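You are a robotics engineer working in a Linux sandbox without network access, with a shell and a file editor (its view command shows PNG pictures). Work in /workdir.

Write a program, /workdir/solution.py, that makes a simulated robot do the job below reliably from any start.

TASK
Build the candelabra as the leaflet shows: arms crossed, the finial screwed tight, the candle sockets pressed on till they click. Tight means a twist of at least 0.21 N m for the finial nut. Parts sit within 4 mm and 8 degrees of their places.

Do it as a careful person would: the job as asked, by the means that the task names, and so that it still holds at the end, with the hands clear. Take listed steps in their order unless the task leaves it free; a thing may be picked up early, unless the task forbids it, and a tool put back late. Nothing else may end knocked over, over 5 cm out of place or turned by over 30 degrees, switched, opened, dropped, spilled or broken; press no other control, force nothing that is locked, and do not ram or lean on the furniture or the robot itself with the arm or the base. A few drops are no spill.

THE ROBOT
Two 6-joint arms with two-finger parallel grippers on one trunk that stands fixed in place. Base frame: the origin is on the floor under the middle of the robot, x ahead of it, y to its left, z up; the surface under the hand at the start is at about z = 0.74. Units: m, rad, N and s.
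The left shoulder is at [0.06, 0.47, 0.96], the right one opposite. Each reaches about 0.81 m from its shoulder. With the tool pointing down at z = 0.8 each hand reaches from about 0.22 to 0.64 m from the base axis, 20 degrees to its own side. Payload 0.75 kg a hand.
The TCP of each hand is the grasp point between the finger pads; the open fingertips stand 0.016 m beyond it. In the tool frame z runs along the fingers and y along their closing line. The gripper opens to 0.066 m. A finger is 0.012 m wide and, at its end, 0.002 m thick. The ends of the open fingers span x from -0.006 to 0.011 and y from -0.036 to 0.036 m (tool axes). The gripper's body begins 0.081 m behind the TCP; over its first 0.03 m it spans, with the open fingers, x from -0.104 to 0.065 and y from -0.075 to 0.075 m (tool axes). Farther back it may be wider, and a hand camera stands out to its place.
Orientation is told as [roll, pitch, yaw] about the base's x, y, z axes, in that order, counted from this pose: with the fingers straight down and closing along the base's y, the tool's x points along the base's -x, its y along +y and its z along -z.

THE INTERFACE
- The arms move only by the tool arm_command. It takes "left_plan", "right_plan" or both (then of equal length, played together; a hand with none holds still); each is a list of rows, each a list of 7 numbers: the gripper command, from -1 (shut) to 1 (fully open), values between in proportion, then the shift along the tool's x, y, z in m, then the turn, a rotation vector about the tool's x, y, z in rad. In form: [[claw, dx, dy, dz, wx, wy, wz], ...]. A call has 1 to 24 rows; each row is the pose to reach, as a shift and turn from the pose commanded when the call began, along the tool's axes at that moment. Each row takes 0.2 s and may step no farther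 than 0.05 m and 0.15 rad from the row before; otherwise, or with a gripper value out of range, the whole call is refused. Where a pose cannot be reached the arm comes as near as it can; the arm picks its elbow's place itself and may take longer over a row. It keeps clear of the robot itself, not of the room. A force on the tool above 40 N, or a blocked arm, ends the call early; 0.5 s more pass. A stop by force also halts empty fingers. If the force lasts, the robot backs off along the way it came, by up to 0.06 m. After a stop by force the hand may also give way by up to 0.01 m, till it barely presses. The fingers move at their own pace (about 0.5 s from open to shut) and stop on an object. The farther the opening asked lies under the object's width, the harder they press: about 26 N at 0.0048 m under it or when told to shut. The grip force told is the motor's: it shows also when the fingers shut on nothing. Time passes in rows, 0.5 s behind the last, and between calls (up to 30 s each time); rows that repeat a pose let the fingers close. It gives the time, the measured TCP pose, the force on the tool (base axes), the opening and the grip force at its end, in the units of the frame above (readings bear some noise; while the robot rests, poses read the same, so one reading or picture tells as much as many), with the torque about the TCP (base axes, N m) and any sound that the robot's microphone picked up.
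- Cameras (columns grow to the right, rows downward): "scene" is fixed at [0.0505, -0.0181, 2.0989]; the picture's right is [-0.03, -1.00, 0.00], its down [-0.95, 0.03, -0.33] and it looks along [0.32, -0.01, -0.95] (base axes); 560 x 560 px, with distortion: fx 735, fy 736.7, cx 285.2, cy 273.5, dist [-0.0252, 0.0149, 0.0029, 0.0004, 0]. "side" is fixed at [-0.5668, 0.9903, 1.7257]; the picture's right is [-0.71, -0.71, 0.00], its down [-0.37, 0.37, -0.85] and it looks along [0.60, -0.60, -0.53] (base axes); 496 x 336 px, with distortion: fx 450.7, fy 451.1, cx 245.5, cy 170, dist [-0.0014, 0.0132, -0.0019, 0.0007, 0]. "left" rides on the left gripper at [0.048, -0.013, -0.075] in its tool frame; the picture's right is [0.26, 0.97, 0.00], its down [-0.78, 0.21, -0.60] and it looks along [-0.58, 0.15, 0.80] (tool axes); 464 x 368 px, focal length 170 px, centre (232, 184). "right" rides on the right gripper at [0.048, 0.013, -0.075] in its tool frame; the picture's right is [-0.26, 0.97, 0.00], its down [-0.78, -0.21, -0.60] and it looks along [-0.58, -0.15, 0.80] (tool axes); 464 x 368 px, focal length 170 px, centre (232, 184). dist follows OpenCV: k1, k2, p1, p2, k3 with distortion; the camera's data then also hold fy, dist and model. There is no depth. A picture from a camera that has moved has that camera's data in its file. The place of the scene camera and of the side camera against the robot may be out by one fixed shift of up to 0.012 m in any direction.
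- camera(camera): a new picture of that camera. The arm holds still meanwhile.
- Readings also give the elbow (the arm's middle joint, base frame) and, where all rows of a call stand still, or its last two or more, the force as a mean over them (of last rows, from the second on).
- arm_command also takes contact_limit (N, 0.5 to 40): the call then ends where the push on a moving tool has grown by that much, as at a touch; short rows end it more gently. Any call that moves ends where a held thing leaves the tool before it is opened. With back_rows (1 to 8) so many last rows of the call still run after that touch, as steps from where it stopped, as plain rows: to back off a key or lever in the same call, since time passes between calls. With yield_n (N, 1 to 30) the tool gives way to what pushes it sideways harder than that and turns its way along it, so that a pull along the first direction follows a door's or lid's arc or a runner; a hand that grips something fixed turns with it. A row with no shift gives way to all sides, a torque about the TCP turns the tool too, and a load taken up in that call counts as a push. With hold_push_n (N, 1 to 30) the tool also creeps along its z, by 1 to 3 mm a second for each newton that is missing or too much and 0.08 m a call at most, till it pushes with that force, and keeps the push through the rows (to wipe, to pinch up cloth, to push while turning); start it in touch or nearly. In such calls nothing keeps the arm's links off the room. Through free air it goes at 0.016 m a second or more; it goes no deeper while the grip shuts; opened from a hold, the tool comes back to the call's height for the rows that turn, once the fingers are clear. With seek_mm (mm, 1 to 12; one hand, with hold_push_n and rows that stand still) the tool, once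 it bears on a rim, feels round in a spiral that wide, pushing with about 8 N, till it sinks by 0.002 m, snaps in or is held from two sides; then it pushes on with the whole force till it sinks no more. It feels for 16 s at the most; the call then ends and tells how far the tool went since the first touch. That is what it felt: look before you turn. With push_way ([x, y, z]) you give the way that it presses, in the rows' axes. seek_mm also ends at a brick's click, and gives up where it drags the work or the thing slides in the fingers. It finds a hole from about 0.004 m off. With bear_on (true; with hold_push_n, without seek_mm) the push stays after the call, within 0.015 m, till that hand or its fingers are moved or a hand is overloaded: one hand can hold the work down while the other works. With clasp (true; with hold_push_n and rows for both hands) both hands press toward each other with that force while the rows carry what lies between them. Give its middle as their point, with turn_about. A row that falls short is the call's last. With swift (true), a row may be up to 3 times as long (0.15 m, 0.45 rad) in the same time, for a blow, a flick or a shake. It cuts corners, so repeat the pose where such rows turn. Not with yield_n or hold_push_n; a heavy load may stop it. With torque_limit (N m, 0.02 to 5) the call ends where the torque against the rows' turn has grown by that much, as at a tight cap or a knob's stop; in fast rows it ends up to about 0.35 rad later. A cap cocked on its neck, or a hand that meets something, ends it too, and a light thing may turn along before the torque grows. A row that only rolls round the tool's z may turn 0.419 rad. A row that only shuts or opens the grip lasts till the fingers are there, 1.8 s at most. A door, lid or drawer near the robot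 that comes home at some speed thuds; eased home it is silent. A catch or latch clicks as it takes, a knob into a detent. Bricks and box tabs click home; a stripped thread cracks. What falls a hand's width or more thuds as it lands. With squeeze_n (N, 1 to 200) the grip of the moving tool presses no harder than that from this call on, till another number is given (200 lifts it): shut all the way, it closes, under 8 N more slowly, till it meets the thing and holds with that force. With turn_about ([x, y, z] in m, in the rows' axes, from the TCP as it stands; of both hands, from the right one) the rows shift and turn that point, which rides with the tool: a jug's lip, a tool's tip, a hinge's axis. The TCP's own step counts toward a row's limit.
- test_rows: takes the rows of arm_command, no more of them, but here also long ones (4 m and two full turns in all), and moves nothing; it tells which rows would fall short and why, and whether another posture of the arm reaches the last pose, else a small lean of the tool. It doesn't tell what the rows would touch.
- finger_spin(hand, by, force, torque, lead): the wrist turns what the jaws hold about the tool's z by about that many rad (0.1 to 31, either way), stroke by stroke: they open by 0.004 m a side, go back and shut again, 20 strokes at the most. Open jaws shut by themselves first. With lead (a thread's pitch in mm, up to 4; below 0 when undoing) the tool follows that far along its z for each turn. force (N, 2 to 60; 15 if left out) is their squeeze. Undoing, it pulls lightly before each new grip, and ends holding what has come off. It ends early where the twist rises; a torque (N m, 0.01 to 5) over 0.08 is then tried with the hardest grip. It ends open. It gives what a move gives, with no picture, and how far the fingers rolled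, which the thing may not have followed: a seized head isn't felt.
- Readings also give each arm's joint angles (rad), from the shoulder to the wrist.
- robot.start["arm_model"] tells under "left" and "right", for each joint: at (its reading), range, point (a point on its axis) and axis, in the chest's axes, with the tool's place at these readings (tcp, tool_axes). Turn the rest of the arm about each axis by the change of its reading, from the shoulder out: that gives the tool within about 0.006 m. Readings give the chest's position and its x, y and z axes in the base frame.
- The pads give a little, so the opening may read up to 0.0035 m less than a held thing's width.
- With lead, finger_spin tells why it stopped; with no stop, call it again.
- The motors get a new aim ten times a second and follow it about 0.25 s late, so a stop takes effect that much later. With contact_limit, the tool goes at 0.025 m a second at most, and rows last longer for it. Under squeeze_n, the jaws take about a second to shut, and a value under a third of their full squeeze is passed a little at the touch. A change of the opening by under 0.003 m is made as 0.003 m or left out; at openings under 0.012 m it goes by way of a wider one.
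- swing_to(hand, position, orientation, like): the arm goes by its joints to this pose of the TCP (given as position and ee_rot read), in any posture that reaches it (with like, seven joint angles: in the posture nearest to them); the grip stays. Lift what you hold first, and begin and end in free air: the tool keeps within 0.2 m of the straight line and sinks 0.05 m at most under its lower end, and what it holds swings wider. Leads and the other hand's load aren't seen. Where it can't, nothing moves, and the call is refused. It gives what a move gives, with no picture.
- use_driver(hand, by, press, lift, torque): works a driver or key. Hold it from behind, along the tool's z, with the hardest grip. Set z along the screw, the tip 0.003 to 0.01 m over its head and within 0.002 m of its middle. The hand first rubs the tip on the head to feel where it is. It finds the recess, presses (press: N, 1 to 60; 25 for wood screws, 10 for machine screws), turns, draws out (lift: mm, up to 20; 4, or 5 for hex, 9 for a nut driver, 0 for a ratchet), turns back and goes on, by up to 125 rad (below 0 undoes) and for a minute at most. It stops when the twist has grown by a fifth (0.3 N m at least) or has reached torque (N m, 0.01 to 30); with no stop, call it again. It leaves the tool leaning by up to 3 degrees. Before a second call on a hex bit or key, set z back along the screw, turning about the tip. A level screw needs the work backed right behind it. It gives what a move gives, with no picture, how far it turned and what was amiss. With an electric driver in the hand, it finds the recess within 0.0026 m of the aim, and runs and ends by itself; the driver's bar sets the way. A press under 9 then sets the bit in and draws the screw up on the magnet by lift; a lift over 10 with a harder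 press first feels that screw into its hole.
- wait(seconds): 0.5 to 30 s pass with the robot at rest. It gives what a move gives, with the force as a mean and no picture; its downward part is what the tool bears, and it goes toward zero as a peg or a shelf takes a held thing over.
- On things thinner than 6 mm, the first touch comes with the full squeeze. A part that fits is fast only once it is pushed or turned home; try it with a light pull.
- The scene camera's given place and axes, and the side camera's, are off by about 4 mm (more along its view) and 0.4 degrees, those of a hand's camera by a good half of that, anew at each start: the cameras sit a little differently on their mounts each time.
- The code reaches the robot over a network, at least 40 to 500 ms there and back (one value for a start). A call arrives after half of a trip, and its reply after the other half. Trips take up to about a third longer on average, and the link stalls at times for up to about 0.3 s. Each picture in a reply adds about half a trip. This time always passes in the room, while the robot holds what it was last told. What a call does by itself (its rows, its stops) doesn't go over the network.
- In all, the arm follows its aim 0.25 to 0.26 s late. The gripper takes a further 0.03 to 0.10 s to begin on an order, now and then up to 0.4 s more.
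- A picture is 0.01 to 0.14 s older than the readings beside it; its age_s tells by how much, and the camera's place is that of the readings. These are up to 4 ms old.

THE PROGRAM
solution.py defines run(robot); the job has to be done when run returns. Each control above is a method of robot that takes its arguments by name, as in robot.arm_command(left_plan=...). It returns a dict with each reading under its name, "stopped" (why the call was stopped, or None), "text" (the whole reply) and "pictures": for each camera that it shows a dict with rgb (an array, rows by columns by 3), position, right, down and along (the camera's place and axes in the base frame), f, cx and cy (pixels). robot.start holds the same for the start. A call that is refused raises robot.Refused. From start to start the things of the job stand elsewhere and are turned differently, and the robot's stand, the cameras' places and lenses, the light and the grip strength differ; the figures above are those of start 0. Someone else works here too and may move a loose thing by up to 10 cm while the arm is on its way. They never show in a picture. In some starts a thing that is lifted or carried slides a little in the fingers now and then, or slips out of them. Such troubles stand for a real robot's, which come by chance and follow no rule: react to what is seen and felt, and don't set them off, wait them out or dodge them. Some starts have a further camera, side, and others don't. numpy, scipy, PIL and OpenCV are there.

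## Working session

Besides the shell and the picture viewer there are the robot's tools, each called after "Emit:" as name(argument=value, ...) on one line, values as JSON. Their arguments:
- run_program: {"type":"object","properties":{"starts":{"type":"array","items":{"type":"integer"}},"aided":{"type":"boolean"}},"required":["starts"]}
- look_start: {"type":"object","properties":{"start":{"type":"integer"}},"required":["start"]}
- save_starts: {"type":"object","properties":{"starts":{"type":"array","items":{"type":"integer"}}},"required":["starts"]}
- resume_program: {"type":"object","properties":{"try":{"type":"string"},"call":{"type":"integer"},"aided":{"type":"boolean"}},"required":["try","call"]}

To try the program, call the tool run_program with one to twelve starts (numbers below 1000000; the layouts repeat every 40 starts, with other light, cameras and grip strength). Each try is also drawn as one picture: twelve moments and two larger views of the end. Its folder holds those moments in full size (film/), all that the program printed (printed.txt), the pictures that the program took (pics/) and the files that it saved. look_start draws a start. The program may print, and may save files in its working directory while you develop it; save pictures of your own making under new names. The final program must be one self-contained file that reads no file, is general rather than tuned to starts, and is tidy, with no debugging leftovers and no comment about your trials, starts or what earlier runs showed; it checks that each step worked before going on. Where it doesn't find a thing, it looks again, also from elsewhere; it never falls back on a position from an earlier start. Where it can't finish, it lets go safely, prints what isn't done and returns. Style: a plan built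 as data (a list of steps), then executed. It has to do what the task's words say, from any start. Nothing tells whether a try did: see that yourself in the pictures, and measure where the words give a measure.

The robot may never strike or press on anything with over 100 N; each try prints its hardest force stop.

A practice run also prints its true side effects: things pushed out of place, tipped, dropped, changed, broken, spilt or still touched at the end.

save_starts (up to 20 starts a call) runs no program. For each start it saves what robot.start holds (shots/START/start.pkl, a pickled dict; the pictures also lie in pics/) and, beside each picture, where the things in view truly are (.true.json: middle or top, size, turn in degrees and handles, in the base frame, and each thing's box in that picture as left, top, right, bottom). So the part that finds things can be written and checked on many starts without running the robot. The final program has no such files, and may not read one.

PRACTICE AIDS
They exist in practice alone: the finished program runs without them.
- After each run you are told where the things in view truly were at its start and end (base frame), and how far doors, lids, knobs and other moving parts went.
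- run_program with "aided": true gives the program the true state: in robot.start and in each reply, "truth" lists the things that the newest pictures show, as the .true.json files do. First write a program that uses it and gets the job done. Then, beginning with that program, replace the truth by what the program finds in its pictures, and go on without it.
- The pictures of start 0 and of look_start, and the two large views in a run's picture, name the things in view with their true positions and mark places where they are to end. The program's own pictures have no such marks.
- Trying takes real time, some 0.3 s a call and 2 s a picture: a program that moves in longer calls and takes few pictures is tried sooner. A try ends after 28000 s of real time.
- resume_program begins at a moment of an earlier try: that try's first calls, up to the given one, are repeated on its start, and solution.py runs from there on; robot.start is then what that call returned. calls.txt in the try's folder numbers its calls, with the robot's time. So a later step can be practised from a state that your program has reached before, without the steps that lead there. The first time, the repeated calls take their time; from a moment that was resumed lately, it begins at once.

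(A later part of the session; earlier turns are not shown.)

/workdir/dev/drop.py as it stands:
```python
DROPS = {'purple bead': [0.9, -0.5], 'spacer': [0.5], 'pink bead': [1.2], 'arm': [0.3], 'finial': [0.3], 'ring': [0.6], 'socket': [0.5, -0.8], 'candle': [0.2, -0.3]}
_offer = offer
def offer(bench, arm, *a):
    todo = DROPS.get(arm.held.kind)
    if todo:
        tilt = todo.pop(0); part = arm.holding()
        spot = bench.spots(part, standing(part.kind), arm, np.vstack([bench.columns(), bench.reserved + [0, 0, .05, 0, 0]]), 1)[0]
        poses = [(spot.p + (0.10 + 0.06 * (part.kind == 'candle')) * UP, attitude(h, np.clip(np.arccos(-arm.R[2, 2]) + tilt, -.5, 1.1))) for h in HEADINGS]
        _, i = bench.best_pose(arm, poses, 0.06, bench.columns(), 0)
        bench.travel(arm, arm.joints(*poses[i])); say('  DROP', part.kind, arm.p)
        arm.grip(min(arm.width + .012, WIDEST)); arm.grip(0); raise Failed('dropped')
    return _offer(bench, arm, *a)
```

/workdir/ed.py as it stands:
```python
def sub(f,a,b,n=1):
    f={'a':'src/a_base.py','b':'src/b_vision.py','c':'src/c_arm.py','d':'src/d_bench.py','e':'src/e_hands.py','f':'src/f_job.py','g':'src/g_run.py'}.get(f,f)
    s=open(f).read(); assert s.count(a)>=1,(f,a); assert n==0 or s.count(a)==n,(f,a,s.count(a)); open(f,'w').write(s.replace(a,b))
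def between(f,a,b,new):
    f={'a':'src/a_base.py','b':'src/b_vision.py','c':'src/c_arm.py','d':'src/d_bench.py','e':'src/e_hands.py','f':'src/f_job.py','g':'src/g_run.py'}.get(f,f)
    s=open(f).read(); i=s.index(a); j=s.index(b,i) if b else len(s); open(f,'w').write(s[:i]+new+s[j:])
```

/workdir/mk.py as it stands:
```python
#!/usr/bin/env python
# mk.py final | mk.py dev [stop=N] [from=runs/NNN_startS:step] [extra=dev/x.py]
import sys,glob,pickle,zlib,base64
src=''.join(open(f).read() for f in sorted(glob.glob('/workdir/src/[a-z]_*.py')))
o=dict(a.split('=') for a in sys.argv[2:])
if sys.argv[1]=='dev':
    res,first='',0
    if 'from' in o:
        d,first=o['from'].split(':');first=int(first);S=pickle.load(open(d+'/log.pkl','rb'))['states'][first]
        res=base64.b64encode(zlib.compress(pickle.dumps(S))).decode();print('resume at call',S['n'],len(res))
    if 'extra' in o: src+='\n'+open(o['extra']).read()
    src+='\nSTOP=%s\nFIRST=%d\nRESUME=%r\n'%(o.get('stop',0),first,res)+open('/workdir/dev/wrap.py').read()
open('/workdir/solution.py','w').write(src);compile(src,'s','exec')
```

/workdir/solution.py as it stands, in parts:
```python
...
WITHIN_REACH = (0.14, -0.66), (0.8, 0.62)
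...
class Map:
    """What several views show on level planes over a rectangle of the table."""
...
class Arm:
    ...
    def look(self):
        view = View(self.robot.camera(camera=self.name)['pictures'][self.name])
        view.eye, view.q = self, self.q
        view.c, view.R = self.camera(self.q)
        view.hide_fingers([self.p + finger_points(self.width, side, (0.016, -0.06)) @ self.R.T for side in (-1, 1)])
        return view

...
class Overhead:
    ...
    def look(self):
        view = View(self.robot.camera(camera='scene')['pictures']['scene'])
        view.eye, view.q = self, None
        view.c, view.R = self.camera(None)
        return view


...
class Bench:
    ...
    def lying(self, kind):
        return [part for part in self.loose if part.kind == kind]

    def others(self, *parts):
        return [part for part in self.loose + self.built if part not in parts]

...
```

```bash
cd /workdir && cat src/f_job.py
```

```text
# ---------------------------------------------------------------- the steps of the job

STACKED = {'purple bead': 0.028, 'pink bead': 0.028, 'spacer': 0.013, 'arm': 0.014}
ROD_SIDE, PITCH = 0.0078, 0.00088
STROKE = 2.7  # how far the wrist rolls to either side
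TIGHT = 0.38  # the wrist's reading for a tight finial; it includes the wrist's own friction

# The height above a pin's flange at which a part comes to rest, that at which it has to find its way in, and how far
# it must sink from there to count as in.
CROWN = {'ring': (0, PIN_TOP - FLANGE, 0.004), 'socket': (0.0055, PIN_TOP - FLANGE, 0.004),
         'candle': (0.0205, 0.004 + CUP, 0.005)}

# Where to tap, one after the other, along and across the hand's heading (in steps of the search).
TAPS = np.array([(0, 0), (1, 0), (-1, 0), (0, 0.8), (0, -0.8), (2, 0), (-2, 0), (1.1, 0.9), (-1.1, -0.9), (1.1, -0.9),
                 (-1.1, 0.9), (3, 0), (-3, 0), (0, 1.7), (0, -1.7), (2.2, 1), (-2.2, -1), (2.2, -1), (-2.2, 1)])


def lane(start, end):
    """Cylinders over the way that the foot slides."""
    return np.array([(x, y, 0.07, TABLE, TABLE + 0.02) for x, y, _ in np.linspace(start, end, 12)])


def crown_over(place):
    """The cylinder that the candelabra's arms and drip rings will fill."""
    return np.array([(*place[:2], 0.122, TABLE, TABLE + 0.2)])


def in_the_way(part, columns, margin):
    return any(gaps(np.array([(x, y, TABLE)]), columns)[0] < radius + margin for x, y, radius, _, _ in cylinders(part))


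def overreach(bench, place):
    """How far the foot at this place is beyond each hand's reach; the finial's hand has to stand upright over it."""
    finial = next(iter(bench.lying('finial')), bench.foot)
    return [apart(place, arm.shoulder) - reach
            for arm, reach in zip(sorted(bench.arms, key=lambda arm: apart(arm.shoulder, finial.p)), (0.553, 0.59))]


def choose_station(bench):
    """A place for the foot that both hands reach well and that few parts must be cleared from."""
    def cost(place):
        total = sum(40 * max(beyond + 0.03, 0) + 600 * max(beyond + 0.009, 0) for beyond in overreach(bench, place))
        total += 600 * max(0.068 - bench.lookup(bench.ground, place), 0) + 30 * max(0.31 - place[0], 0)
        for part in bench.loose:
            weight = {'rack': 50, 'candle': 50, 'arm': 2}.get(part.kind, 1)
            total += weight * (in_the_way(part, lane(bench.foot.p, place), 0.012) or
                               part.kind in CROWN and in_the_way(part, crown_over(place), 0.013))
        return total + 3 * apart(place, bench.foot.p)

    return min(np.array(list(itertools.product(np.arange(0.29, 0.41, 0.01), np.arange(-0.04, 0.041, 0.01), [TABLE]))),
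               key=cost)


def clear(bench, hindered):
    """Set aside the parts for which `hindered` holds, the easiest first."""
    for _ in range(12):
        parts = [part for part in bench.loose if part.kind not in ('rack', 'candle') and hindered(part)]
        if not parts:
            return
        carry(bench, set_aside(bench, min(parts, key=lambda part: bench.plan(part, [], 0, bench.columns(part)).cost)))
    raise Failed('the place round the foot does not get clear')


def cramped(bench, part, place, columns):
    """Whether a part near this place would be hard to pick up between these cylinders and the candles."""
    columns = np.vstack([columns, cylinders(*bench.lying('rack'), *bench.lying('candle'))])
    return apart(part.p, place) < 0.25 and bench.plan(part, [], 0, columns).cost > 2.5


def clear_lane(bench):
    """Choose the foot's station, and move away whatever lies in its way there."""
    station = choose_station(bench)
    bench.reserved = np.vstack([crown_over(station), lane(bench.foot.p, station)])
    foot = cylinders(*(part.moved(station) for part in bench.built))
    clear(bench, lambda part: in_the_way(part, bench.reserved[1:], 0.01) or cramped(bench, part, station, foot))
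    return station


def clear_round(bench):
    """Move away the parts that could not be picked up from under the candelabra's arms."""
    bench.reserved = crown_over(bench.foot.p)
    clear(bench, lambda part: cramped(bench, part, bench.foot.p, bench.reserved if part.kind in (
        'ring', 'socket', 'finial') else cylinders(*bench.built)))


def rod_pose(foot, held, heading):
    return tool_pose(foot.moved(foot.p, rz(heading)), held)


def stand_off(arm, p, R):
    """The tool place above this one, and as far back as the arm allows, from which the camera has the foot in view."""
    places = [p + 0.125 * UP - back * np.cross(R[:, 1], UP) for back in (0.125, 0.08, 0.04, 0)]
    return next((place for place in places if arm.joints(place, R, 0.03) is not None), places[-1])


def pinch_rod(arm, foot, held, heading):
    """Close the fingers on the rod from this heading; gives the direction and the width that they measure."""
    arm.grip(0.034)
    arm.line(*rod_pose(foot, held, heading), 0.015)
    arm.settle(*rod_pose(foot, held, heading), 0.002)
    close_on(arm, foot)
    return bearing(arm.R[:, 1]), arm.width


def rod_yaw(*pinches):
    """The yaw of the square rod that these pinches imply."""
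    directions, widths = np.transpose(pinches)
    yaws = np.radians(np.arange(90))
    angles = directions - yaws[:, None]
    misfit = ROD_SIDE * (abs(np.cos(angles)) + abs(np.sin(angles))) - widths
    return yaws[np.argmin(misfit.var(axis=1) + 0.3 * misfit.mean(axis=1) ** 2)]


def drag(arm, goal, R):
    """Pull something heavy along: the command runs ahead by as much as the joints gave way on the first half."""
    path = arm.straight(goal, R, 0.008)
    half = max(len(path) // 2, min(len(path), 5))
    arm.follow(path[:half])
    lag = arm.q - arm.aim
    if apart(arm.p, goal) > 0.012:
        arm.send(list(np.linspace(arm.aim, path[-1] - lag, len(path) - half + 5)[1:]))
    arm.send(list(np.linspace(arm.aim, arm.q - arm.lag.mean(axis=0), 3)[1:]))


def slide_foot(bench):
    """Slide the foot by its rod to the station, and turn it on the way so that the arms will point to the corners."""
    station = clear_lane(bench)
    (foot, rod), options = bench.built, []
    for arm, (_, held), heading in itertools.product(bench.arms, holds(foot), HEADINGS):
        def cost(place, twist):
            pose = rod_pose(foot.moved(place), held, heading + twist)
            return bench.best_pose(arm, [pose], 0.04, bench.columns(*bench.built), 0.12)[0]

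        if cost(foot.p, 0) < np.inf:
            for step in (-0.45, 0.45):
                twists = [twist for twist in np.arange(-0.8, 0.81, 0.2)
                          if max(cost(station, twist), cost(station, twist + step)) < 4]
                total = max(cost(foot.p, 0), cost(foot.p, step), cost((foot.p + station) / 2, 0),
                            cost(station, 0), cost(station, step)) - 0.1 * len(twists)
                options.append((total, arm, held, heading, step, twists))
    total, arm, held, heading, step, twists = min(options, key=lambda option: option[0], default=[np.inf] * 6)
    if total == np.inf:
        raise Failed('no hand can slide the foot')
    p, R = rod_pose(foot, held, heading + step)
    arm.opening = 0.05
    bench.travel(arm, arm.joints(stand_off(arm, p, R), R, 0.1))
    locate(bench, arm, arm.look())
    p, R = rod_pose(foot, held, heading + step)
    arm.line(p + (stand_off(arm, p, R) - p) / 3, R)
    yaw = rod_yaw(pinch_rod(arm, foot, held, heading + step), pinch_rod(arm, foot, held, heading))
    most = 5 * apart(foot.p, station)
    heading += np.clip(min(twists + [0], key=lambda twist: abs(wrap(yaw + twist - np.pi / 4, np.pi / 2))), -most, most)
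    drag(arm, *rod_pose(foot.moved(station), held, heading))
    foot.p = rod.p = np.r_[(arm.p + arm.R @ held.p)[:2], TABLE]
    foot.R = rod.R = rz(rod_yaw((bearing(arm.R[:, 1]), arm.width), pinch_rod(arm, foot, held, heading + step)))
    arm.grip(0.04)
    arm.line(stand_off(arm, arm.p, arm.R))
    locate(bench, arm, arm.look())
    if apart(foot.p, station) > 0.025 or max(overreach(bench, foot.p)) > 0:
        raise Failed('the foot did not come to its station')


def locate(bench, arm, view, near=()):
    """Correct the candelabra's place by a hand's picture: as a whole, then the parts `near` by themselves."""
    hiding = [arm.holding()] if arm.held else []
    fit(bench.built, [view], shifts(0.007, 0.007), hiding)
    if bench.placed('arm'):
        fit(bench.built, [view], [turning(UP, 0.08)], hiding)
    if fit(bench.built, [view], shifts(0.001, 0.001, 0.0015), hiding) < 0.35:
        raise Failed('the candelabra is not where it was')
    hiding += [part for part in bench.others(*near) if part.kind != 'arm']
    if near and fit(near, [view], shifts(0.002, 0.002), hiding) < 0.35:
        raise Failed(f'the {near[0].kind} is not to be seen')


def pile(bench, base):
    """The pin at this base, if there is one, and what sits on it."""
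    return [part for part in bench.built if apart(part.p, base.p) < 0.02 and base is not bench.foot]


def offer(bench, arm, yaw, place, depth, step):
    """Bring the held part over its place, and tap about there until it sinks in by `depth`."""
    def mouth():
        return place.base.at(0, place.mouth)

    def pose():
        return tool_pose(arm.held.moved(mouth(), rz(yaw)), arm.held)

    bench.due = arm.held.kind, yaw, place
    p, R = pose()
    ahead = np.cross(R[:, 1], UP)
    forward = R[2, 2] < -0.95 and arm.joints(p + 0.04 * UP + 0.02 * ahead, R) is not None
    lookout = p + 0.04 * UP + 0.02 * ahead * forward
    bench.travel(arm, arm.joints(lookout, R, 0.2))
    for taps in (TAPS[:3], TAPS[:7], TAPS):
        view = arm.look()
        gauge(arm, view)
        locate(bench, arm, view, pile(bench, place.base))
        p, R = pose()
        for along, across in taps * step:
            arm.poise(p + along * ahead + across * R[:, 1], R, arm.held.p, 0.009, 0.0004)
            if arm.sink(arm.held.p, mouth()[2] - depth - 0.003) < mouth()[2] - depth:
                return
            arm.follow([arm.lowered(arm.q, arm.held.p, mouth()[2] + 0.014)])
        arm.line(lookout, R)
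    raise Failed(f'the {arm.held.kind} does not go on')


def lower_to(arm, z):
    """Lower the held part along what guides it; gives the height that it came to."""
    arm.line(arm.p + (z - arm.holding().p[2]) * UP, step=0.008)
    return arm.holding().p[2]


def check(bench, arm, part, near=()):
    """Make sure from above that a part of the candelabra sits where it belongs."""
    view = arm.look()
    locate(bench, arm, view, near)
    for bar in bench.placed('arm') if not near else ():
        fit([bar], [view], [turning(UP, 0.06)], bench.others(bar))
    seen = part.moved(part.p)
    if fit([seen], [view], shifts(0.001, 0.001, 0.001), bench.others(part)) < 0.4 or \
            np.linalg.norm(seen.p - part.p) > 0.0035:
        raise Failed(f'the {part.kind} does not sit in its place')


def inspect(bench, arm, yaw=0.0):
    """Count the part that was due as built, if it passes the check."""
    kind, _, place = bench.due
    bench.built.append(Part(kind, place.base.at(0, place.rest), rz(yaw)))
    try:
        check(bench, arm, bench.built[-1], pile(bench, place.base))
    except Failed:
        bench.built.pop()
        raise
    bench.due = None


def on_rod(bench):
    """The next place on the rod."""
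    return Place(bench.foot, COLLAR + sum(STACKED.get(part.kind, 0) for part in bench.built), ROD_TOP)


def stack_top(bench):
    return bench.foot.at(0, on_rod(bench).rest)


def thread(bench, kind):
    """Put a bead or the spacer on the rod, as far down as the hand has room."""
    def release():
        return bench.foot.at(0, max(on_rod(bench).rest, ROD_TOP - 0.08))

    arm, goal = take(bench, kind, likenesses(Part(kind, release() + 0.01 * UP)), ROD_TOP + TABLE + 0.03 - release()[2])
    offer(bench, arm, goal.yaw, on_rod(bench), 0.005, 0.003)
    lower_to(arm, release()[2] + 0.001)
    let_go(arm, ROD_TOP + TABLE + 0.025 - arm.p[2])
    inspect(bench, arm)


def thread_arm(bench):
    """Put an arm on the square of the rod; the second goes across the first."""
    first = bench.placed('arm')
    yaws = first[0].yaw + np.array([-0.5, 0.5]) * np.pi if first else bench.foot.yaw + np.arange(4) * np.pi / 2
    seat = stack_top(bench) + 0.01 * UP
    arm, goal = take(bench, 'arm', [Part('arm', seat, rz(yaw)) for yaw in yaws], ROD_TOP + TABLE + 0.04 - seat[2])
    offer(bench, arm, goal.yaw, on_rod(bench), 0.005, 0.002)
    through = bench.foot.p[2] + SQUARE_TOP - 0.007
    arm.sink(arm.held.p, through - 0.002)
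    start = arm.aim

    def swing_to(angle):
        twist = arm.inverse(arm.p, rz(angle) @ arm.R) - arm.inverse(arm.p, arm.R)
        arm.send(list(np.linspace(arm.aim, start + twist, 6)[1:]))

    for swing in (0.07, 0, -0.07, -0.14, 0, 0.14, 0.22, 0.3, 0, -0.22, -0.3, -0.4, -0.5, -0.6, -0.7, -0.8, 0, 0.4, 0.5,
                  0.6, 0.7, 0.8):
        if arm.holding().p[2] < through:
            break
        swing_to(swing)
        if abs(arm.twist) > 0.19:
            swing_to(swing + 0.11 * np.sign(arm.twist))
            break
    else:
        raise Failed('the arm does not go on the square')
    lower_to(arm, stack_top(bench)[2])
    inspect(bench, arm, let_go(arm, ROD_TOP + TABLE + 0.04 - arm.p[2]).yaw)


def roll(arm, angle, pace, **options):
    arm.send(list(np.linspace(arm.aim, arm.aim + ROLL_JOINT * angle, int(abs(angle) / pace) + 2)[1:]), **options)


def bear(arm, angle):
    """Lean on what is held, or ease off, by turning the shoulder's command."""
    arm.send(list(np.linspace(arm.aim, arm.aim + SHOULDER_JOINT * angle, int(abs(angle) / 0.008) + 2)[1:]))


def start_finial(bench):
    """Set the finial on the rod's tip and give it a first turn; a light pull tells whether the thread has caught."""
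    arm, goal = take(bench, 'finial', likenesses(Part('finial', bench.foot.at(0, ROD_TOP))), 0.03)
    yaw = goal.yaw + arm.inverse(*tool_pose(goal, arm.held))[5] + 2.3
    for _ in range(4):
        offer(bench, arm, yaw, on_rod(bench), 0.0015, 0.0015)
        roll(arm, STROKE - arm.aim[5], 0.24)
        height = arm.p[2]
        bear(arm, -0.05)
        if arm.p[2] < height + 0.003:
            bear(arm, 0.025)
            arm.held = bench.due = None
            bench.built.append(Part('finial', bench.foot.at(0, ROD_TOP - 0.005)))
            return arm.grip(0.046)
        arm.line(arm.p + 0.03 * UP)
    raise Failed('the finial does not catch the thread')


def grip_finial(bench, arm, angle):
    """Take the finial on the rod, with the wrist's axis on the rod's and at this angle, and lean on it."""
    finial, = bench.placed('finial')
    arm.grip(0.046)
    roll(arm, angle - arm.aim[5], 0.39)
    locate(bench, arm, arm.look())
    p, R = finial.at(0, 0.03), attitude(bearing(arm.R[:, 1]) - np.pi / 2)
    arm.poise(p, R, np.zeros(3), 0.004, 0.0005)
    arm.sink(np.zeros(3), p[2])
    close_on(arm, finial)
    bear(arm, 0.02)


def screw_finial(bench):
    """Run the finial down, stroke by stroke, and tighten it by the flats. Leaning on it keeps the foot still."""
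    finial, = bench.placed('finial')
    arm = min(bench.arms, key=lambda arm: (arm.aim is arm.rest, apart(arm.shoulder, finial.p)))
    if arm.aim is arm.rest:
        arm.opening = 0.046
        bench.travel(arm, arm.joints(finial.at(0, 0.065), attitude(bearing(finial.p - arm.shoulder)), 0.1))
    for _ in range(12):
        grip_finial(bench, arm, -STROKE)
        roll(arm, 2 * STROKE, 0.24, torque_limit=0.12)
        finial.p[2] = max(finial.p[2] - PITCH * (arm.q[5] + STROKE) / (2 * np.pi), stack_top(bench)[2])
        seated = arm.reply['stopped']
        arm.send([arm.q - arm.lag.mean(axis=0)])
        if seated and finial.p[2] < stack_top(bench)[2] + 2 * PITCH:
            break
    else:
        raise Failed('the finial does not run down')
    arm.grip(0.046)
    arm.line(arm.p + 0.035 * UP)
    arm.reset(arm.aim)
    grip_finial(bench, arm, -1.0)
    widths = [arm.width]
    for _ in range(2):
        bear(arm, -0.02)
        grip_finial(bench, arm, -1.0 + len(widths) * np.pi / 12)
        widths.append(arm.width)
    if np.argmin(widths) < 2:
        bear(arm, -0.02)
        grip_finial(bench, arm, -1.0 + np.argmin(widths) * np.pi / 12)
    twists = [0]
    while np.mean(twists[-2:]) < TIGHT:
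        if len(twists) > 25:
            raise Failed('the finial does not get tight')
        roll(arm, 0.04, 0.02)
        twists.append(arm.twist)
    print(f'The finial is tightened to {np.mean(twists[-2:]):.2f} N m.')
    arm.send([arm.q - arm.lag.mean(axis=0)])
    arm.grip(0.046)
    arm.line(arm.p + LOOK * UP)
    finial.p = stack_top(bench)
    check(bench, arm, finial)
    bench.built += [Part('pin', part.at(x, FLANGE)) for part in bench.placed('arm') for x in (-PIN, PIN)]


def crown(bench, kind):
    """Put a ring, socket or candle on the next pin that lacks one, beginning far from the candles' rack."""
    rest, mouth, depth = CROWN[kind]
    pin = max((pin for pin in bench.placed('pin') if all(part.kind != kind for part in pile(bench, pin))),
              key=lambda pin: apart(pin.p, bench.arms[1].shoulder))
    arm, goal = take(bench, kind, likenesses(Part(kind, pin.at(0, rest + 0.004))), mouth - rest + 0.035)
    for _ in range(3):
        offer(bench, arm, goal.yaw, Place(pin, rest, mouth), depth, 0.0015)
        if lower_to(arm, pin.p[2] + rest) < pin.p[2] + rest + 0.0045:
            break
        lower_to(arm, pin.p[2] + mouth + 0.02)
    else:
        raise Failed(f'the {kind} sticks on the way down')
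    let_go(arm, LOOK)
    inspect(bench, arm)


def press_socket(bench):
    """Press the last socket straight down, with both fingertips on its rim, until it clicks."""
    socket, opening = bench.placed('socket')[-1], 0.022
    ways = [(np.array([0.007 if lean else 0.002, 0, 0.016]), attitude(heading, lean))
            for lean in (0, 0.1, 0.2, 0.3, 0.4) for heading in HEADINGS]
    poses = [(socket.at(0, CUP) - R @ tip, R) for tip, R in ways]
    arm, index = bench.best_hand(poses, opening, bench.columns(socket), 0.035)
    if index is None:
        raise Failed('no hand can press the socket')
    (tip, R), arm.opening = ways[index], opening
    bench.travel(arm, arm.joints(poses[index][0] + 0.035 * UP, R))
    check(bench, arm, socket, pile(bench, socket))
    arm.poise(socket.at(0, CUP) - R @ tip, R, tip, 0.009, 0.0006)
    arm.sink(tip, socket.p[2] + CUP)
    start, lead = arm.aim, arm.compliance(tip)
    for force in np.arange(4, 37, 3):
        arm.send([start + force * lead] * 2)
        clicked = arm.heard('snap', 'click')
        if clicked or arm.push > 26:
            break
    arm.send([start])
    arm.line(arm.p + LOOK * UP, R, 0.012)
    if not clicked:
        raise Failed('the socket does not click')
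    socket.p[2] -= 0.0015
```

```bash
cd /workdir && ./mk.py dev extra=dev/drop.py && cp -r src /tmp/src_ctx9
```

```text
(no output)
```

Emit:
run_program(starts=[1,5,17,20,34,28], aided=true)

```text
start 1: the program ran to its end; ended at 246 s after 123 calls; force stops 0; side effects: none; picture: runs/059_start1/film.png
truly, at the start (base frame, m): candelabra foot middle [0.41, 0.08, 0.824], turned 0.0 degrees; faceted bead middle [0.484, 0.395, 0.754], turned -125.0 degrees; gem spacer middle [0.469, 0.318, 0.746], turned -137.0 degrees; faceted bead middle [0.338, 0.32, 0.754], turned 118.0 degrees; candelabra arm middle [0.45, 0.218, 0.763], turned 12.0 degrees; faceted bead middle [0.603, 0.321, 0.754], turned -28.0 degrees; candelabra arm middle [0.625, 0.172, 0.763], turned -74.0 degrees; drip ring middle [0.375, -0.216, 0.747], turned -56.0 degrees; taper candle middle [0.509, -0.074, 0.8], turned -82.0 degrees; drip ring middle [0.552, 0.014, 0.747], turned -15.0 degrees; taper candle middle [0.516, -0.126, 0.8], turned -82.0 degrees; drip ring middle [0.603, -0.324, 0.747], turned 118.0 degrees; taper candle middle [0.523, -0.177, 0.8], turned -82.0 degrees; drip ring middle [0.424, -0.069, 0.747], turned 70.0 degrees; taper candle middle [0.53, -0.229, 0.8], turned -82.0 degrees; finial nut middle [0.622, 0.461, 0.755], turned 16.0 degrees
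truly, at the end (base frame, m): candelabra foot middle [0.328, 0.03, 0.824], turned -39.0 degrees; faceted bead middle [0.499, 0.431, 0.754], turned 88.0 degrees; gem spacer middle [0.469, 0.318, 0.746], turned -137.0 degrees; faceted bead middle [0.338, 0.32, 0.754], turned 118.0 degrees; candelabra arm middle [0.45, 0.218, 0.763], turned 12.0 degrees; faceted bead middle [0.603, 0.321, 0.754], turned -28.0 degrees; candelabra arm middle [0.625, 0.172, 0.763], turned -74.0 degrees; drip ring middle [0.375, -0.216, 0.747], turned -56.0 degrees; taper candle middle [0.509, -0.074, 0.8], turned -82.0 degrees; drip ring middle [0.552, 0.014, 0.747], turned -15.0 degrees; taper candle middle [0.516, -0.126, 0.8], turned -82.0 degrees; drip ring middle [0.603, -0.324, 0.747], turned 118.0 degrees; taper candle middle [0.523, -0.177, 0.8], turned -82.0 degrees; drip ring middle [0.418, -0.141, 0.747], turned -138.0 degrees; taper candle middle [0.53, -0.229, 0.8], turned -82.0 degrees; finial nut middle [0.622, 0.461, 0.755], turned 16.0 degrees
[114 231s] Could not thread the first purple bead: dropped.
[123 246s] FAILED , in attempt
    if not (tries and recover(bench)):
                      ~~~~~~~^^^^^^^
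  File "solution.py", line 1969, in recover
    return bench.built and bench.scan()
                           ~~~~~~~~~~^^
  File "solution.py", line 1076, in scan
    self.search(scene)
    ~~~~~~~~~~~^^^^^^^
  File "solution.py", line 2074, in scan
    _scan(self, *a); say('  scan', [(p.kind[:4], *(p.p[:2] * 1e3).round().astype(int).tolist(), round(float(getattr(p, 'score', 0)), 2)) + (() if p.upright else ('lying',)) for p in self.built[:1] + self.loose])
    ~~~~~^^^^^^^^^^
  File "solution.py", line 1122, in search
    chart, known = Map(look(), *WITHIN_REACH, backdrop), self.others(*self.lying('rack') * np.any(backdrop))
                                                                      ~~~~~~~~~~~~~~~~~~~^~~~~~~~~~~~~~~~~~
TypeError: can't multiply sequence by non-int of 
[95 193s] == step 3 thread the first purple bead real 117
end real 134

start 5: the program ran to its end; ended at 260 s after 162 calls; force stops 0; side effects: none; picture: runs/059_start5/film.png
truly, at the start (base frame, m): candelabra foot middle [0.445, 0.118, 0.824], turned 93.0 degrees; faceted bead middle [0.502, 0.438, 0.754], turned 172.0 degrees; gem spacer middle [0.323, 0.169, 0.746], turned 111.0 degrees; faceted bead middle [0.425, 0.47, 0.754], turned -32.0 degrees; candelabra arm middle [0.437, 0.247, 0.763], turned 0.0 degrees; faceted bead middle [0.414, 0.394, 0.754], turned 161.0 degrees; candelabra arm middle [0.553, 0.31, 0.763], turned 6.0 degrees; drip ring middle [0.317, -0.024, 0.747], turned 39.0 degrees; taper candle middle [0.56, -0.052, 0.8], turned -89.0 degrees; drip ring middle [0.663, -0.244, 0.747], turned 68.0 degrees; taper candle middle [0.562, -0.104, 0.8], turned -89.0 degrees; drip ring middle [0.622, 0.178, 0.747], turned -23.0 degrees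; taper candle middle [0.563, -0.156, 0.8], turned -89.0 degrees; drip ring middle [0.637, 0.074, 0.747], turned 17.0 degrees; taper candle middle [0.564, -0.208, 0.8], turned -89.0 degrees; finial nut middle [0.334, 0.361, 0.755], turned -109.0 degrees
truly, at the end (base frame, m): candelabra foot middle [0.34, 0.028, 0.824], turned 49.0 degrees; faceted bead middle [0.527, 0.527, 0.754], turned -112.0 degrees; gem spacer middle [0.323, 0.169, 0.746], turned 111.0 degrees; faceted bead middle [0.425, 0.47, 0.754], turned -32.0 degrees; candelabra arm middle [0.437, 0.247, 0.763], turned 0.0 degrees; faceted bead middle [0.414, 0.394, 0.754], turned 161.0 degrees; candelabra arm middle [0.553, 0.31, 0.763], turned 6.0 degrees; drip ring middle [0.382, -0.156, 0.747], turned -91.0 degrees; taper candle middle [0.56, -0.052, 0.8], turned -89.0 degrees; drip ring middle [0.663, -0.244, 0.747], turned 68.0 degrees; taper candle middle [0.562, -0.104, 0.8], turned -89.0 degrees; drip ring middle [0.622, 0.178, 0.747], turned -23.0 degrees; taper candle middle [0.563, -0.156, 0.8], turned -89.0 degrees; drip ring middle [0.637, 0.074, 0.747], turned 17.0 degrees; taper candle middle [0.564, -0.208, 0.8], turned -89.0 degrees; finial nut middle [0.334, 0.361, 0.755], turned -109.0 degrees
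[153 247s] Could not thread the first purple bead: dropped.
[162 260s] FAILED , in attempt
    if not (tries and recover(bench)):
                      ~~~~~~~^^^^^^^
  File "solution.py", line 1969, in recover
    return bench.built and bench.scan()
                           ~~~~~~~~~~^^
  File "solution.py", line 1076, in scan
    self.search(scene)
    ~~~~~~~~~~~^^^^^^^
  File "solution.py", line 2074, in scan
    _scan(self, *a); say('  scan', [(p.kind[:4], *(p.p[:2] * 1e3).round().astype(int).tolist(), round(float(getattr(p, 'score', 0)), 2)) + (() if p.upright else ('lying',)) for p in self.built[:1] + self.loose])
    ~~~~~^^^^^^^^^^
  File "solution.py", line 1122, in search
    chart, known = Map(look(), *WITHIN_REACH, backdrop), self.others(*self.lying('rack') * np.any(backdrop))
                                                                      ~~~~~~~~~~~~~~~~~~~^~~~~~~~~~~~~~~~~~
TypeError: can't multiply sequence by non-int of 
[136 220s] == step 3 thread the first purple bead real 133
end real 146

start 17: the program ran to its end; ended at 242 s after 147 calls; force stops 0; side effects: none; picture: runs/059_start17/film.png
truly, at the start (base frame, m): candelabra foot middle [0.461, 0.034, 0.824], turned 101.0 degrees; faceted bead middle [0.459, 0.373, 0.754], turned 117.0 degrees; gem spacer middle [0.321, 0.096, 0.746], turned 78.0 degrees; faceted bead middle [0.476, 0.16, 0.754], turned 17.0 degrees; candelabra arm middle [0.318, 0.157, 0.763], turned 0.0 degrees; faceted bead middle [0.252, 0.349, 0.754], turned -122.0 degrees; candelabra arm middle [0.339, 0.219, 0.763], turned 0.0 degrees; drip ring middle [0.391, -0.334, 0.747], turned 22.0 degrees; taper candle middle [0.522, -0.172, 0.8], turned -102.0 degrees; drip ring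 middle [0.461, -0.094, 0.747], turned -84.0 degrees; taper candle middle [0.511, -0.223, 0.8], turned -102.0 degrees; drip ring middle [0.216, -0.101, 0.747], turned 165.0 degrees; taper candle middle [0.5, -0.274, 0.8], turned -102.0 degrees; drip ring middle [0.309, -0.202, 0.747], turned 31.0 degrees; taper candle middle [0.49, -0.324, 0.8], turned -102.0 degrees; finial nut middle [0.334, 0.351, 0.755], turned 152.0 degrees
truly, at the end (base frame, m): candelabra foot middle [0.326, 0.025, 0.824], turned 133.0 degrees; faceted bead middle [0.515, 0.429, 0.758], turned 142.0 degrees; gem spacer middle [0.366, 0.28, 0.746], turned 88.0 degrees; faceted bead middle [0.476, 0.16, 0.754], turned 17.0 degrees; candelabra arm middle [0.318, 0.157, 0.763], turned 0.0 degrees; faceted bead middle [0.252, 0.349, 0.754], turned -122.0 degrees; candelabra arm middle [0.339, 0.219, 0.763], turned 0.0 degrees; drip ring middle [0.391, -0.334, 0.747], turned 22.0 degrees; taper candle middle [0.522, -0.172, 0.8], turned -102.0 degrees; drip ring middle [0.424, -0.198, 0.747], turned -53.0 degrees; taper candle middle [0.511, -0.223, 0.8], turned -102.0 degrees; drip ring middle [0.244, -0.135, 0.747], turned -175.0 degrees; taper candle middle [0.5, -0.274, 0.8], turned -102.0 degrees; drip ring middle [0.309, -0.202, 0.747], turned 31.0 degrees; taper candle middle [0.49, -0.324, 0.8], turned -102.0 degrees; finial nut middle [0.334, 0.351, 0.755], turned 152.0 degrees
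[138 228s] Could not thread the first purple bead: dropped.
[147 241s] FAILED , in attempt
    if not (tries and recover(bench)):
                      ~~~~~~~^^^^^^^
  File "solution.py", line 1969, in recover
    return bench.built and bench.scan()
                           ~~~~~~~~~~^^
  File "solution.py", line 1076, in scan
    self.search(scene)
    ~~~~~~~~~~~^^^^^^^
  File "solution.py", line 2074, in scan
    _scan(self, *a); say('  scan', [(p.kind[:4], *(p.p[:2] * 1e3).round().astype(int).tolist(), round(float(getattr(p, 'score', 0)), 2)) + (() if p.upright else ('lying',)) for p in self.built[:1] + self.loose])
    ~~~~~^^^^^^^^^^
  File "solution.py", line 1122, in search
    chart, known = Map(look(), *WITHIN_REACH, backdrop), self.others(*self.lying('rack') * np.any(backdrop))
                                                                      ~~~~~~~~~~~~~~~~~~~^~~~~~~~~~~~~~~~~~
TypeError: can't multiply sequence by non-int of 
[123 199s] == step 3 thread the first purple bead real 142
end real 156

start 20: the program ran to its end; ended at 281 s after 161 calls; force stops 0; side effects: none; picture: runs/059_start20/film.png
truly, at the start (base frame, m): candelabra foot middle [0.429, 0.133, 0.824], turned -85.0 degrees; faceted bead middle [0.312, 0.472, 0.754], turned -60.0 degrees; gem spacer middle [0.387, 0.479, 0.746], turned -8.0 degrees; faceted bead middle [0.285, 0.092, 0.754], turned -114.0 degrees; candelabra arm middle [0.442, 0.246, 0.763], turned 176.0 degrees; faceted bead middle [0.497, 0.37, 0.754], turned 32.0 degrees; candelabra arm middle [0.376, 0.302, 0.763], turned 0.0 degrees; drip ring middle [0.263, -0.117, 0.747], turned -152.0 degrees; taper candle middle [0.562, -0.05, 0.8], turned -120.0 degrees; drip ring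 middle [0.35, -0.243, 0.747], turned 102.0 degrees; taper candle middle [0.536, -0.096, 0.8], turned -120.0 degrees; drip ring middle [0.368, -0.034, 0.747], turned 116.0 degrees; taper candle middle [0.51, -0.141, 0.8], turned -120.0 degrees; drip ring middle [0.557, 0.047, 0.747], turned 172.0 degrees; taper candle middle [0.484, -0.186, 0.8], turned -120.0 degrees; finial nut middle [0.41, 0.403, 0.755], turned -120.0 degrees
truly, at the end (base frame, m): candelabra foot middle [0.316, 0.036, 0.824], turned -87.0 degrees; faceted bead middle [0.312, 0.472, 0.754], turned -60.0 degrees; gem spacer middle [0.387, 0.479, 0.746], turned -8.0 degrees; faceted bead middle [0.287, 0.212, 0.754], turned -115.0 degrees; candelabra arm middle [0.442, 0.245, 0.763], turned 176.0 degrees; faceted bead middle [0.485, 0.267, 0.754], turned -47.0 degrees; candelabra arm middle [0.452, 0.325, 0.763], turned 0.0 degrees; drip ring middle [0.263, -0.117, 0.747], turned -152.0 degrees; taper candle middle [0.562, -0.05, 0.8], turned -120.0 degrees; drip ring middle [0.35, -0.243, 0.747], turned 102.0 degrees; taper candle middle [0.536, -0.096, 0.8], turned -120.0 degrees; drip ring middle [0.429, -0.295, 0.747], turned -175.0 degrees; taper candle middle [0.51, -0.141, 0.8], turned -120.0 degrees; drip ring middle [0.557, 0.047, 0.747], turned 172.0 degrees; taper candle middle [0.484, -0.186, 0.8], turned -120.0 degrees; finial nut middle [0.41, 0.403, 0.755], turned -120.0 degrees
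[153 270s] Could not thread the first purple bead: dropped.
[161 281s] FAILED , in attempt
    if not (tries and recover(bench)):
                      ~~~~~~~^^^^^^^
  File "solution.py", line 1969, in recover
    return bench.built and bench.scan()
                           ~~~~~~~~~~^^
  File "solution.py", line 1076, in scan
    self.search(scene)
    ~~~~~~~~~~~^^^^^^^
  File "solution.py", line 2074, in scan
    _scan(self, *a); say('  scan', [(p.kind[:4], *(p.p[:2] * 1e3).round().astype(int).tolist(), round(float(getattr(p, 'score', 0)), 2)) + (() if p.upright else ('lying',)) for p in self.built[:1] + self.loose])
    ~~~~~^^^^^^^^^^
  File "solution.py", line 1122, in search
    chart, known = Map(look(), *WITHIN_REACH, backdrop), self.others(*self.lying('rack') * np.any(backdrop))
                                                                      ~~~~~~~~~~~~~~~~~~~^~~~~~~~~~~~~~~~~~
TypeError: can't multiply sequence by non-int of 
[141 250s] == step 3 thread the first purple bead real 154
end real 165

start 34: the program ran to its end; ended at 145 s after 84 calls; force stops 0; side effects: none; picture: runs/059_start34/film.png
truly, at the start (base frame, m): candelabra foot middle [0.409, -0.005, 0.824], turned -102.0 degrees; faceted bead middle [0.465, 0.326, 0.754], turned -60.0 degrees; gem spacer middle [0.243, 0.187, 0.746], turned 27.0 degrees; faceted bead middle [0.413, 0.137, 0.754], turned 143.0 degrees; candelabra arm middle [0.593, 0.112, 0.763], turned -100.0 degrees; faceted bead middle [0.567, 0.341, 0.754], turned -130.0 degrees; candelabra arm middle [0.413, 0.221, 0.763], turned -1.0 degrees; drip ring middle [0.329, 0.141, 0.747], turned -78.0 degrees; taper candle middle [0.488, -0.135, 0.8], turned -83.0 degrees; drip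 ring middle [0.324, -0.409, 0.747], turned -60.0 degrees; taper candle middle [0.494, -0.187, 0.8], turned -83.0 degrees; drip ring middle [0.489, 0.14, 0.747], turned -22.0 degrees; taper candle middle [0.501, -0.238, 0.8], turned -83.0 degrees; drip ring middle [0.62, -0.125, 0.747], turned -121.0 degrees; taper candle middle [0.507, -0.29, 0.8], turned -83.0 degrees; finial nut middle [0.387, 0.393, 0.755], turned -3.0 degrees
truly, at the end (base frame, m): candelabra foot middle [0.328, 0.025, 0.824], turned -125.0 degrees; faceted bead middle [0.465, 0.326, 0.754], turned -60.0 degrees; gem spacer middle [0.243, 0.187, 0.746], turned 27.0 degrees; faceted bead middle [0.413, 0.137, 0.754], turned 143.0 degrees; candelabra arm middle [0.593, 0.112, 0.763], turned -100.0 degrees; faceted bead middle [0.567, 0.341, 0.754], turned -130.0 degrees; candelabra arm middle [0.413, 0.221, 0.763], turned -1.0 degrees; drip ring middle [0.291, 0.162, 0.747], turned -78.0 degrees; taper candle middle [0.488, -0.135, 0.8], turned -83.0 degrees; drip ring middle [0.324, -0.409, 0.747], turned -60.0 degrees; taper candle middle [0.494, -0.187, 0.8], turned -83.0 degrees; drip ring middle [0.489, 0.14, 0.747], turned -22.0 degrees; taper candle middle [0.501, -0.238, 0.8], turned -83.0 degrees; drip ring middle [0.62, -0.125, 0.747], turned -121.0 degrees; taper candle middle [0.507, -0.29, 0.8], turned -83.0 degrees; finial nut middle [0.387, 0.393, 0.755], turned -3.0 degrees
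[76 134s] Could not clear the table round the foot: the ring is not where it was.
[84 145s] FAILED , in attempt
    if not (tries and recover(bench)):
                      ~~~~~~~^^^^^^^
  File "solution.py", line 1969, in recover
    return bench.built and bench.scan()
                           ~~~~~~~~~~^^
  File "solution.py", line 1076, in scan
    self.search(scene)
    ~~~~~~~~~~~^^^^^^^
  File "solution.py", line 2074, in scan
    _scan(self, *a); say('  scan', [(p.kind[:4], *(p.p[:2] * 1e3).round().astype(int).tolist(), round(float(getattr(p, 'score', 0)), 2)) + (() if p.upright else ('lying',)) for p in self.built[:1] + self.loose])
    ~~~~~^^^^^^^^^^
  File "solution.py", line 1122, in search
    chart, known = Map(look(), *WITHIN_REACH, backdrop), self.others(*self.lying('rack') * np.any(backdrop))
                                                                      ~~~~~~~~~~~~~~~~~~~^~~~~~~~~~~~~~~~~~
TypeError: can't multiply sequence by non-int of t
[74 130s] == step 2 clear the table round the foot real 108
end real 115

start 28: the program ran to its end; ended at 182 s after 107 calls; force stops 0; side effects: none; picture: runs/059_start28/film.png
truly, at the start (base frame, m): candelabra foot middle [0.302, -0.062, 0.824], turned 87.0 degrees; faceted bead middle [0.247, 0.187, 0.754], turned 112.0 degrees; gem spacer middle [0.231, 0.27, 0.746], turned 15.0 degrees; faceted bead middle [0.396, 0.267, 0.754], turned -155.0 degrees; candelabra arm middle [0.321, 0.079, 0.763], turned 166.0 degrees; faceted bead middle [0.331, 0.165, 0.754], turned 83.0 degrees; candelabra arm middle [0.5, 0.157, 0.763], turned 84.0 degrees; drip ring middle [0.235, -0.427, 0.747], turned 119.0 degrees; taper candle middle [0.458, -0.222, 0.8], turned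 -90.0 degrees; drip ring middle [0.203, -0.292, 0.747], turned 110.0 degrees; taper candle middle [0.458, -0.274, 0.8], turned -90.0 degrees; drip ring middle [0.309, -0.274, 0.747], turned 4.0 degrees; taper candle middle [0.458, -0.326, 0.8], turned -90.0 degrees; drip ring middle [0.501, -0.471, 0.747], turned 151.0 degrees; taper candle middle [0.458, -0.378, 0.8], turned -90.0 degrees; finial nut middle [0.4, 0.173, 0.755], turned -177.0 degrees
truly, at the end (base frame, m): candelabra foot middle [0.303, 0.027, 0.824], turned 70.0 degrees; faceted bead middle [0.247, 0.187, 0.754], turned 112.0 degrees; gem spacer middle [0.231, 0.27, 0.746], turned 15.0 degrees; faceted bead middle [0.396, 0.267, 0.754], turned -155.0 degrees; candelabra arm middle [0.373, 0.341, 0.763], turned -180.0 degrees; faceted bead middle [0.34, 0.31, 0.758], turned 174.0 degrees; candelabra arm middle [0.5, 0.157, 0.763], turned 84.0 degrees; drip ring middle [0.235, -0.427, 0.747], turned 119.0 degrees; taper candle middle [0.458, -0.222, 0.8], turned -90.0 degrees; drip ring middle [0.203, -0.292, 0.747], turned 110.0 degrees; taper candle middle [0.458, -0.274, 0.8], turned -90.0 degrees; drip ring middle [0.309, -0.274, 0.747], turned 4.0 degrees; taper candle middle [0.458, -0.326, 0.8], turned -90.0 degrees; drip ring middle [0.501, -0.471, 0.747], turned 151.0 degrees; taper candle middle [0.458, -0.378, 0.8], turned -90.0 degrees; finial nut middle [0.4, 0.173, 0.755], turned -177.0 degrees
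[99 171s] Could not thread the first purple bead: dropped.
[107 181s] FAILED , in attempt
    if not (tries and recover(bench)):
                      ~~~~~~~^^^^^^^
  File "solution.py", line 1969, in recover
    return bench.built and bench.scan()
                           ~~~~~~~~~~^^
  File "solution.py", line 1076, in scan
    self.search(scene)
    ~~~~~~~~~~~^^^^^^^
  File "solution.py", line 2074, in scan
    _scan(self, *a); say('  scan', [(p.kind[:4], *(p.p[:2] * 1e3).round().astype(int).tolist(), round(float(getattr(p, 'score', 0)), 2)) + (() if p.upright else ('lying',)) for p in self.built[:1] + self.loose])
    ~~~~~^^^^^^^^^^
  File "solution.py", line 1122, in search
    chart, known = Map(look(), *WITHIN_REACH, backdrop), self.others(*self.lying('rack') * np.any(backdrop))
                                                                      ~~~~~~~~~~~~~~~~~~~^~~~~~~~~~~~~~~~~~
TypeError: can't multiply sequence by non-int of 
[88 151s] == step 3 thread the first purple bead real 119
end real 131
```

```bash
cd /workdir && python - <<'E'
from ed import *
sub('d',"""            chart, known = Map(look(), *WITHIN_REACH, backdrop), self.others(*self.lying('rack') * np.any(backdrop))
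""","""            chart = Map(look(), *WITHIN_REACH, backdrop)
            known = self.others(*self.lying('rack')) if np.any(backdrop) else self.others()
""")
E
./mk.py dev extra=dev/drop.py; python -m pyflakes solution.py 2>&1 | head
```

```text
python3.13: No module named pyflakes
```

Emit:
run_program(starts=[34], aided=true)

```text
start 34: the program ran to its end; ended at 1380 s after 885 calls; force stops 0; side effects: none; picture: runs/060_start34/film.png
truly, at the start (base frame, m): candelabra foot middle [0.409, -0.005, 0.824], turned -102.0 degrees; faceted bead middle [0.465, 0.326, 0.754], turned -60.0 degrees; gem spacer middle [0.243, 0.187, 0.746], turned 27.0 degrees; faceted bead middle [0.413, 0.137, 0.754], turned 143.0 degrees; candelabra arm middle [0.593, 0.112, 0.763], turned -100.0 degrees; faceted bead middle [0.567, 0.341, 0.754], turned -130.0 degrees; candelabra arm middle [0.413, 0.221, 0.763], turned -1.0 degrees; drip ring middle [0.329, 0.141, 0.747], turned -78.0 degrees; taper candle middle [0.488, -0.135, 0.8], turned -83.0 degrees; drip ring middle [0.324, -0.409, 0.747], turned -60.0 degrees; taper candle middle [0.494, -0.187, 0.8], turned -83.0 degrees; drip ring middle [0.489, 0.14, 0.747], turned -22.0 degrees; taper candle middle [0.501, -0.238, 0.8], turned -83.0 degrees; drip ring middle [0.62, -0.125, 0.747], turned -121.0 degrees; taper candle middle [0.507, -0.29, 0.8], turned -83.0 degrees; finial nut middle [0.387, 0.393, 0.755], turned -3.0 degrees
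truly, at the end (base frame, m): candelabra foot middle [0.325, 0.026, 0.824], turned -126.0 degrees; faceted bead middle [0.325, 0.025, 0.788], turned -163.0 degrees; gem spacer middle [0.325, 0.025, 0.808], turned -6.0 degrees; faceted bead middle [0.324, 0.026, 0.829], turned -143.0 degrees; candelabra arm middle [0.593, 0.112, 0.763], turned -100.0 degrees; faceted bead middle [0.529, 0.522, 0.754], turned 53.0 degrees; candelabra arm middle [0.325, 0.026, 0.866], turned 53.0 degrees; drip ring middle [0.363, 0.294, 0.747], turned 162.0 degrees; taper candle middle [0.488, -0.135, 0.8], turned -83.0 degrees; drip ring middle [0.324, -0.409, 0.747], turned -60.0 degrees; taper candle middle [0.494, -0.187, 0.8], turned -83.0 degrees; drip ring middle [0.489, 0.14, 0.747], turned -22.0 degrees; taper candle middle [0.501, -0.238, 0.8], turned -83.0 degrees; drip ring middle [0.62, -0.125, 0.747], turned -121.0 degrees; taper candle middle [0.507, -0.29, 0.8], turned -83.0 degrees; finial nut middle [0.387, 0.393, 0.755], turned -3.0 degrees
[101 168s] Could not thread the first purple bead: dropped.
[130 218s] Could not thread the first purple bead: dropped.
[248 430s] Could not thread the spacer: dropped.
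[346 584s] Could not thread the pink bead: dropped.
[461 757s] Could not thread the first arm: dropped.
[548 895s] Could not thread the second purple bead: no purple bead is to be seen.
[605 978s] Could not thread the second purple bead: no purple bead is to be seen.
[661 1058s] Could not thread the second purple bead: no purple bead is to be seen.
[717 1138s] Could not thread the second purple bead: no purple bead is to be seen.
[773 1219s] Could not thread the second purple bead: no purple bead is to be seen.
[829 1299s] Could not thread the second purple bead: no purple bead is to be seen.
[829 1299s] == step 7 thread the second purple bead real 542
end real 573
```

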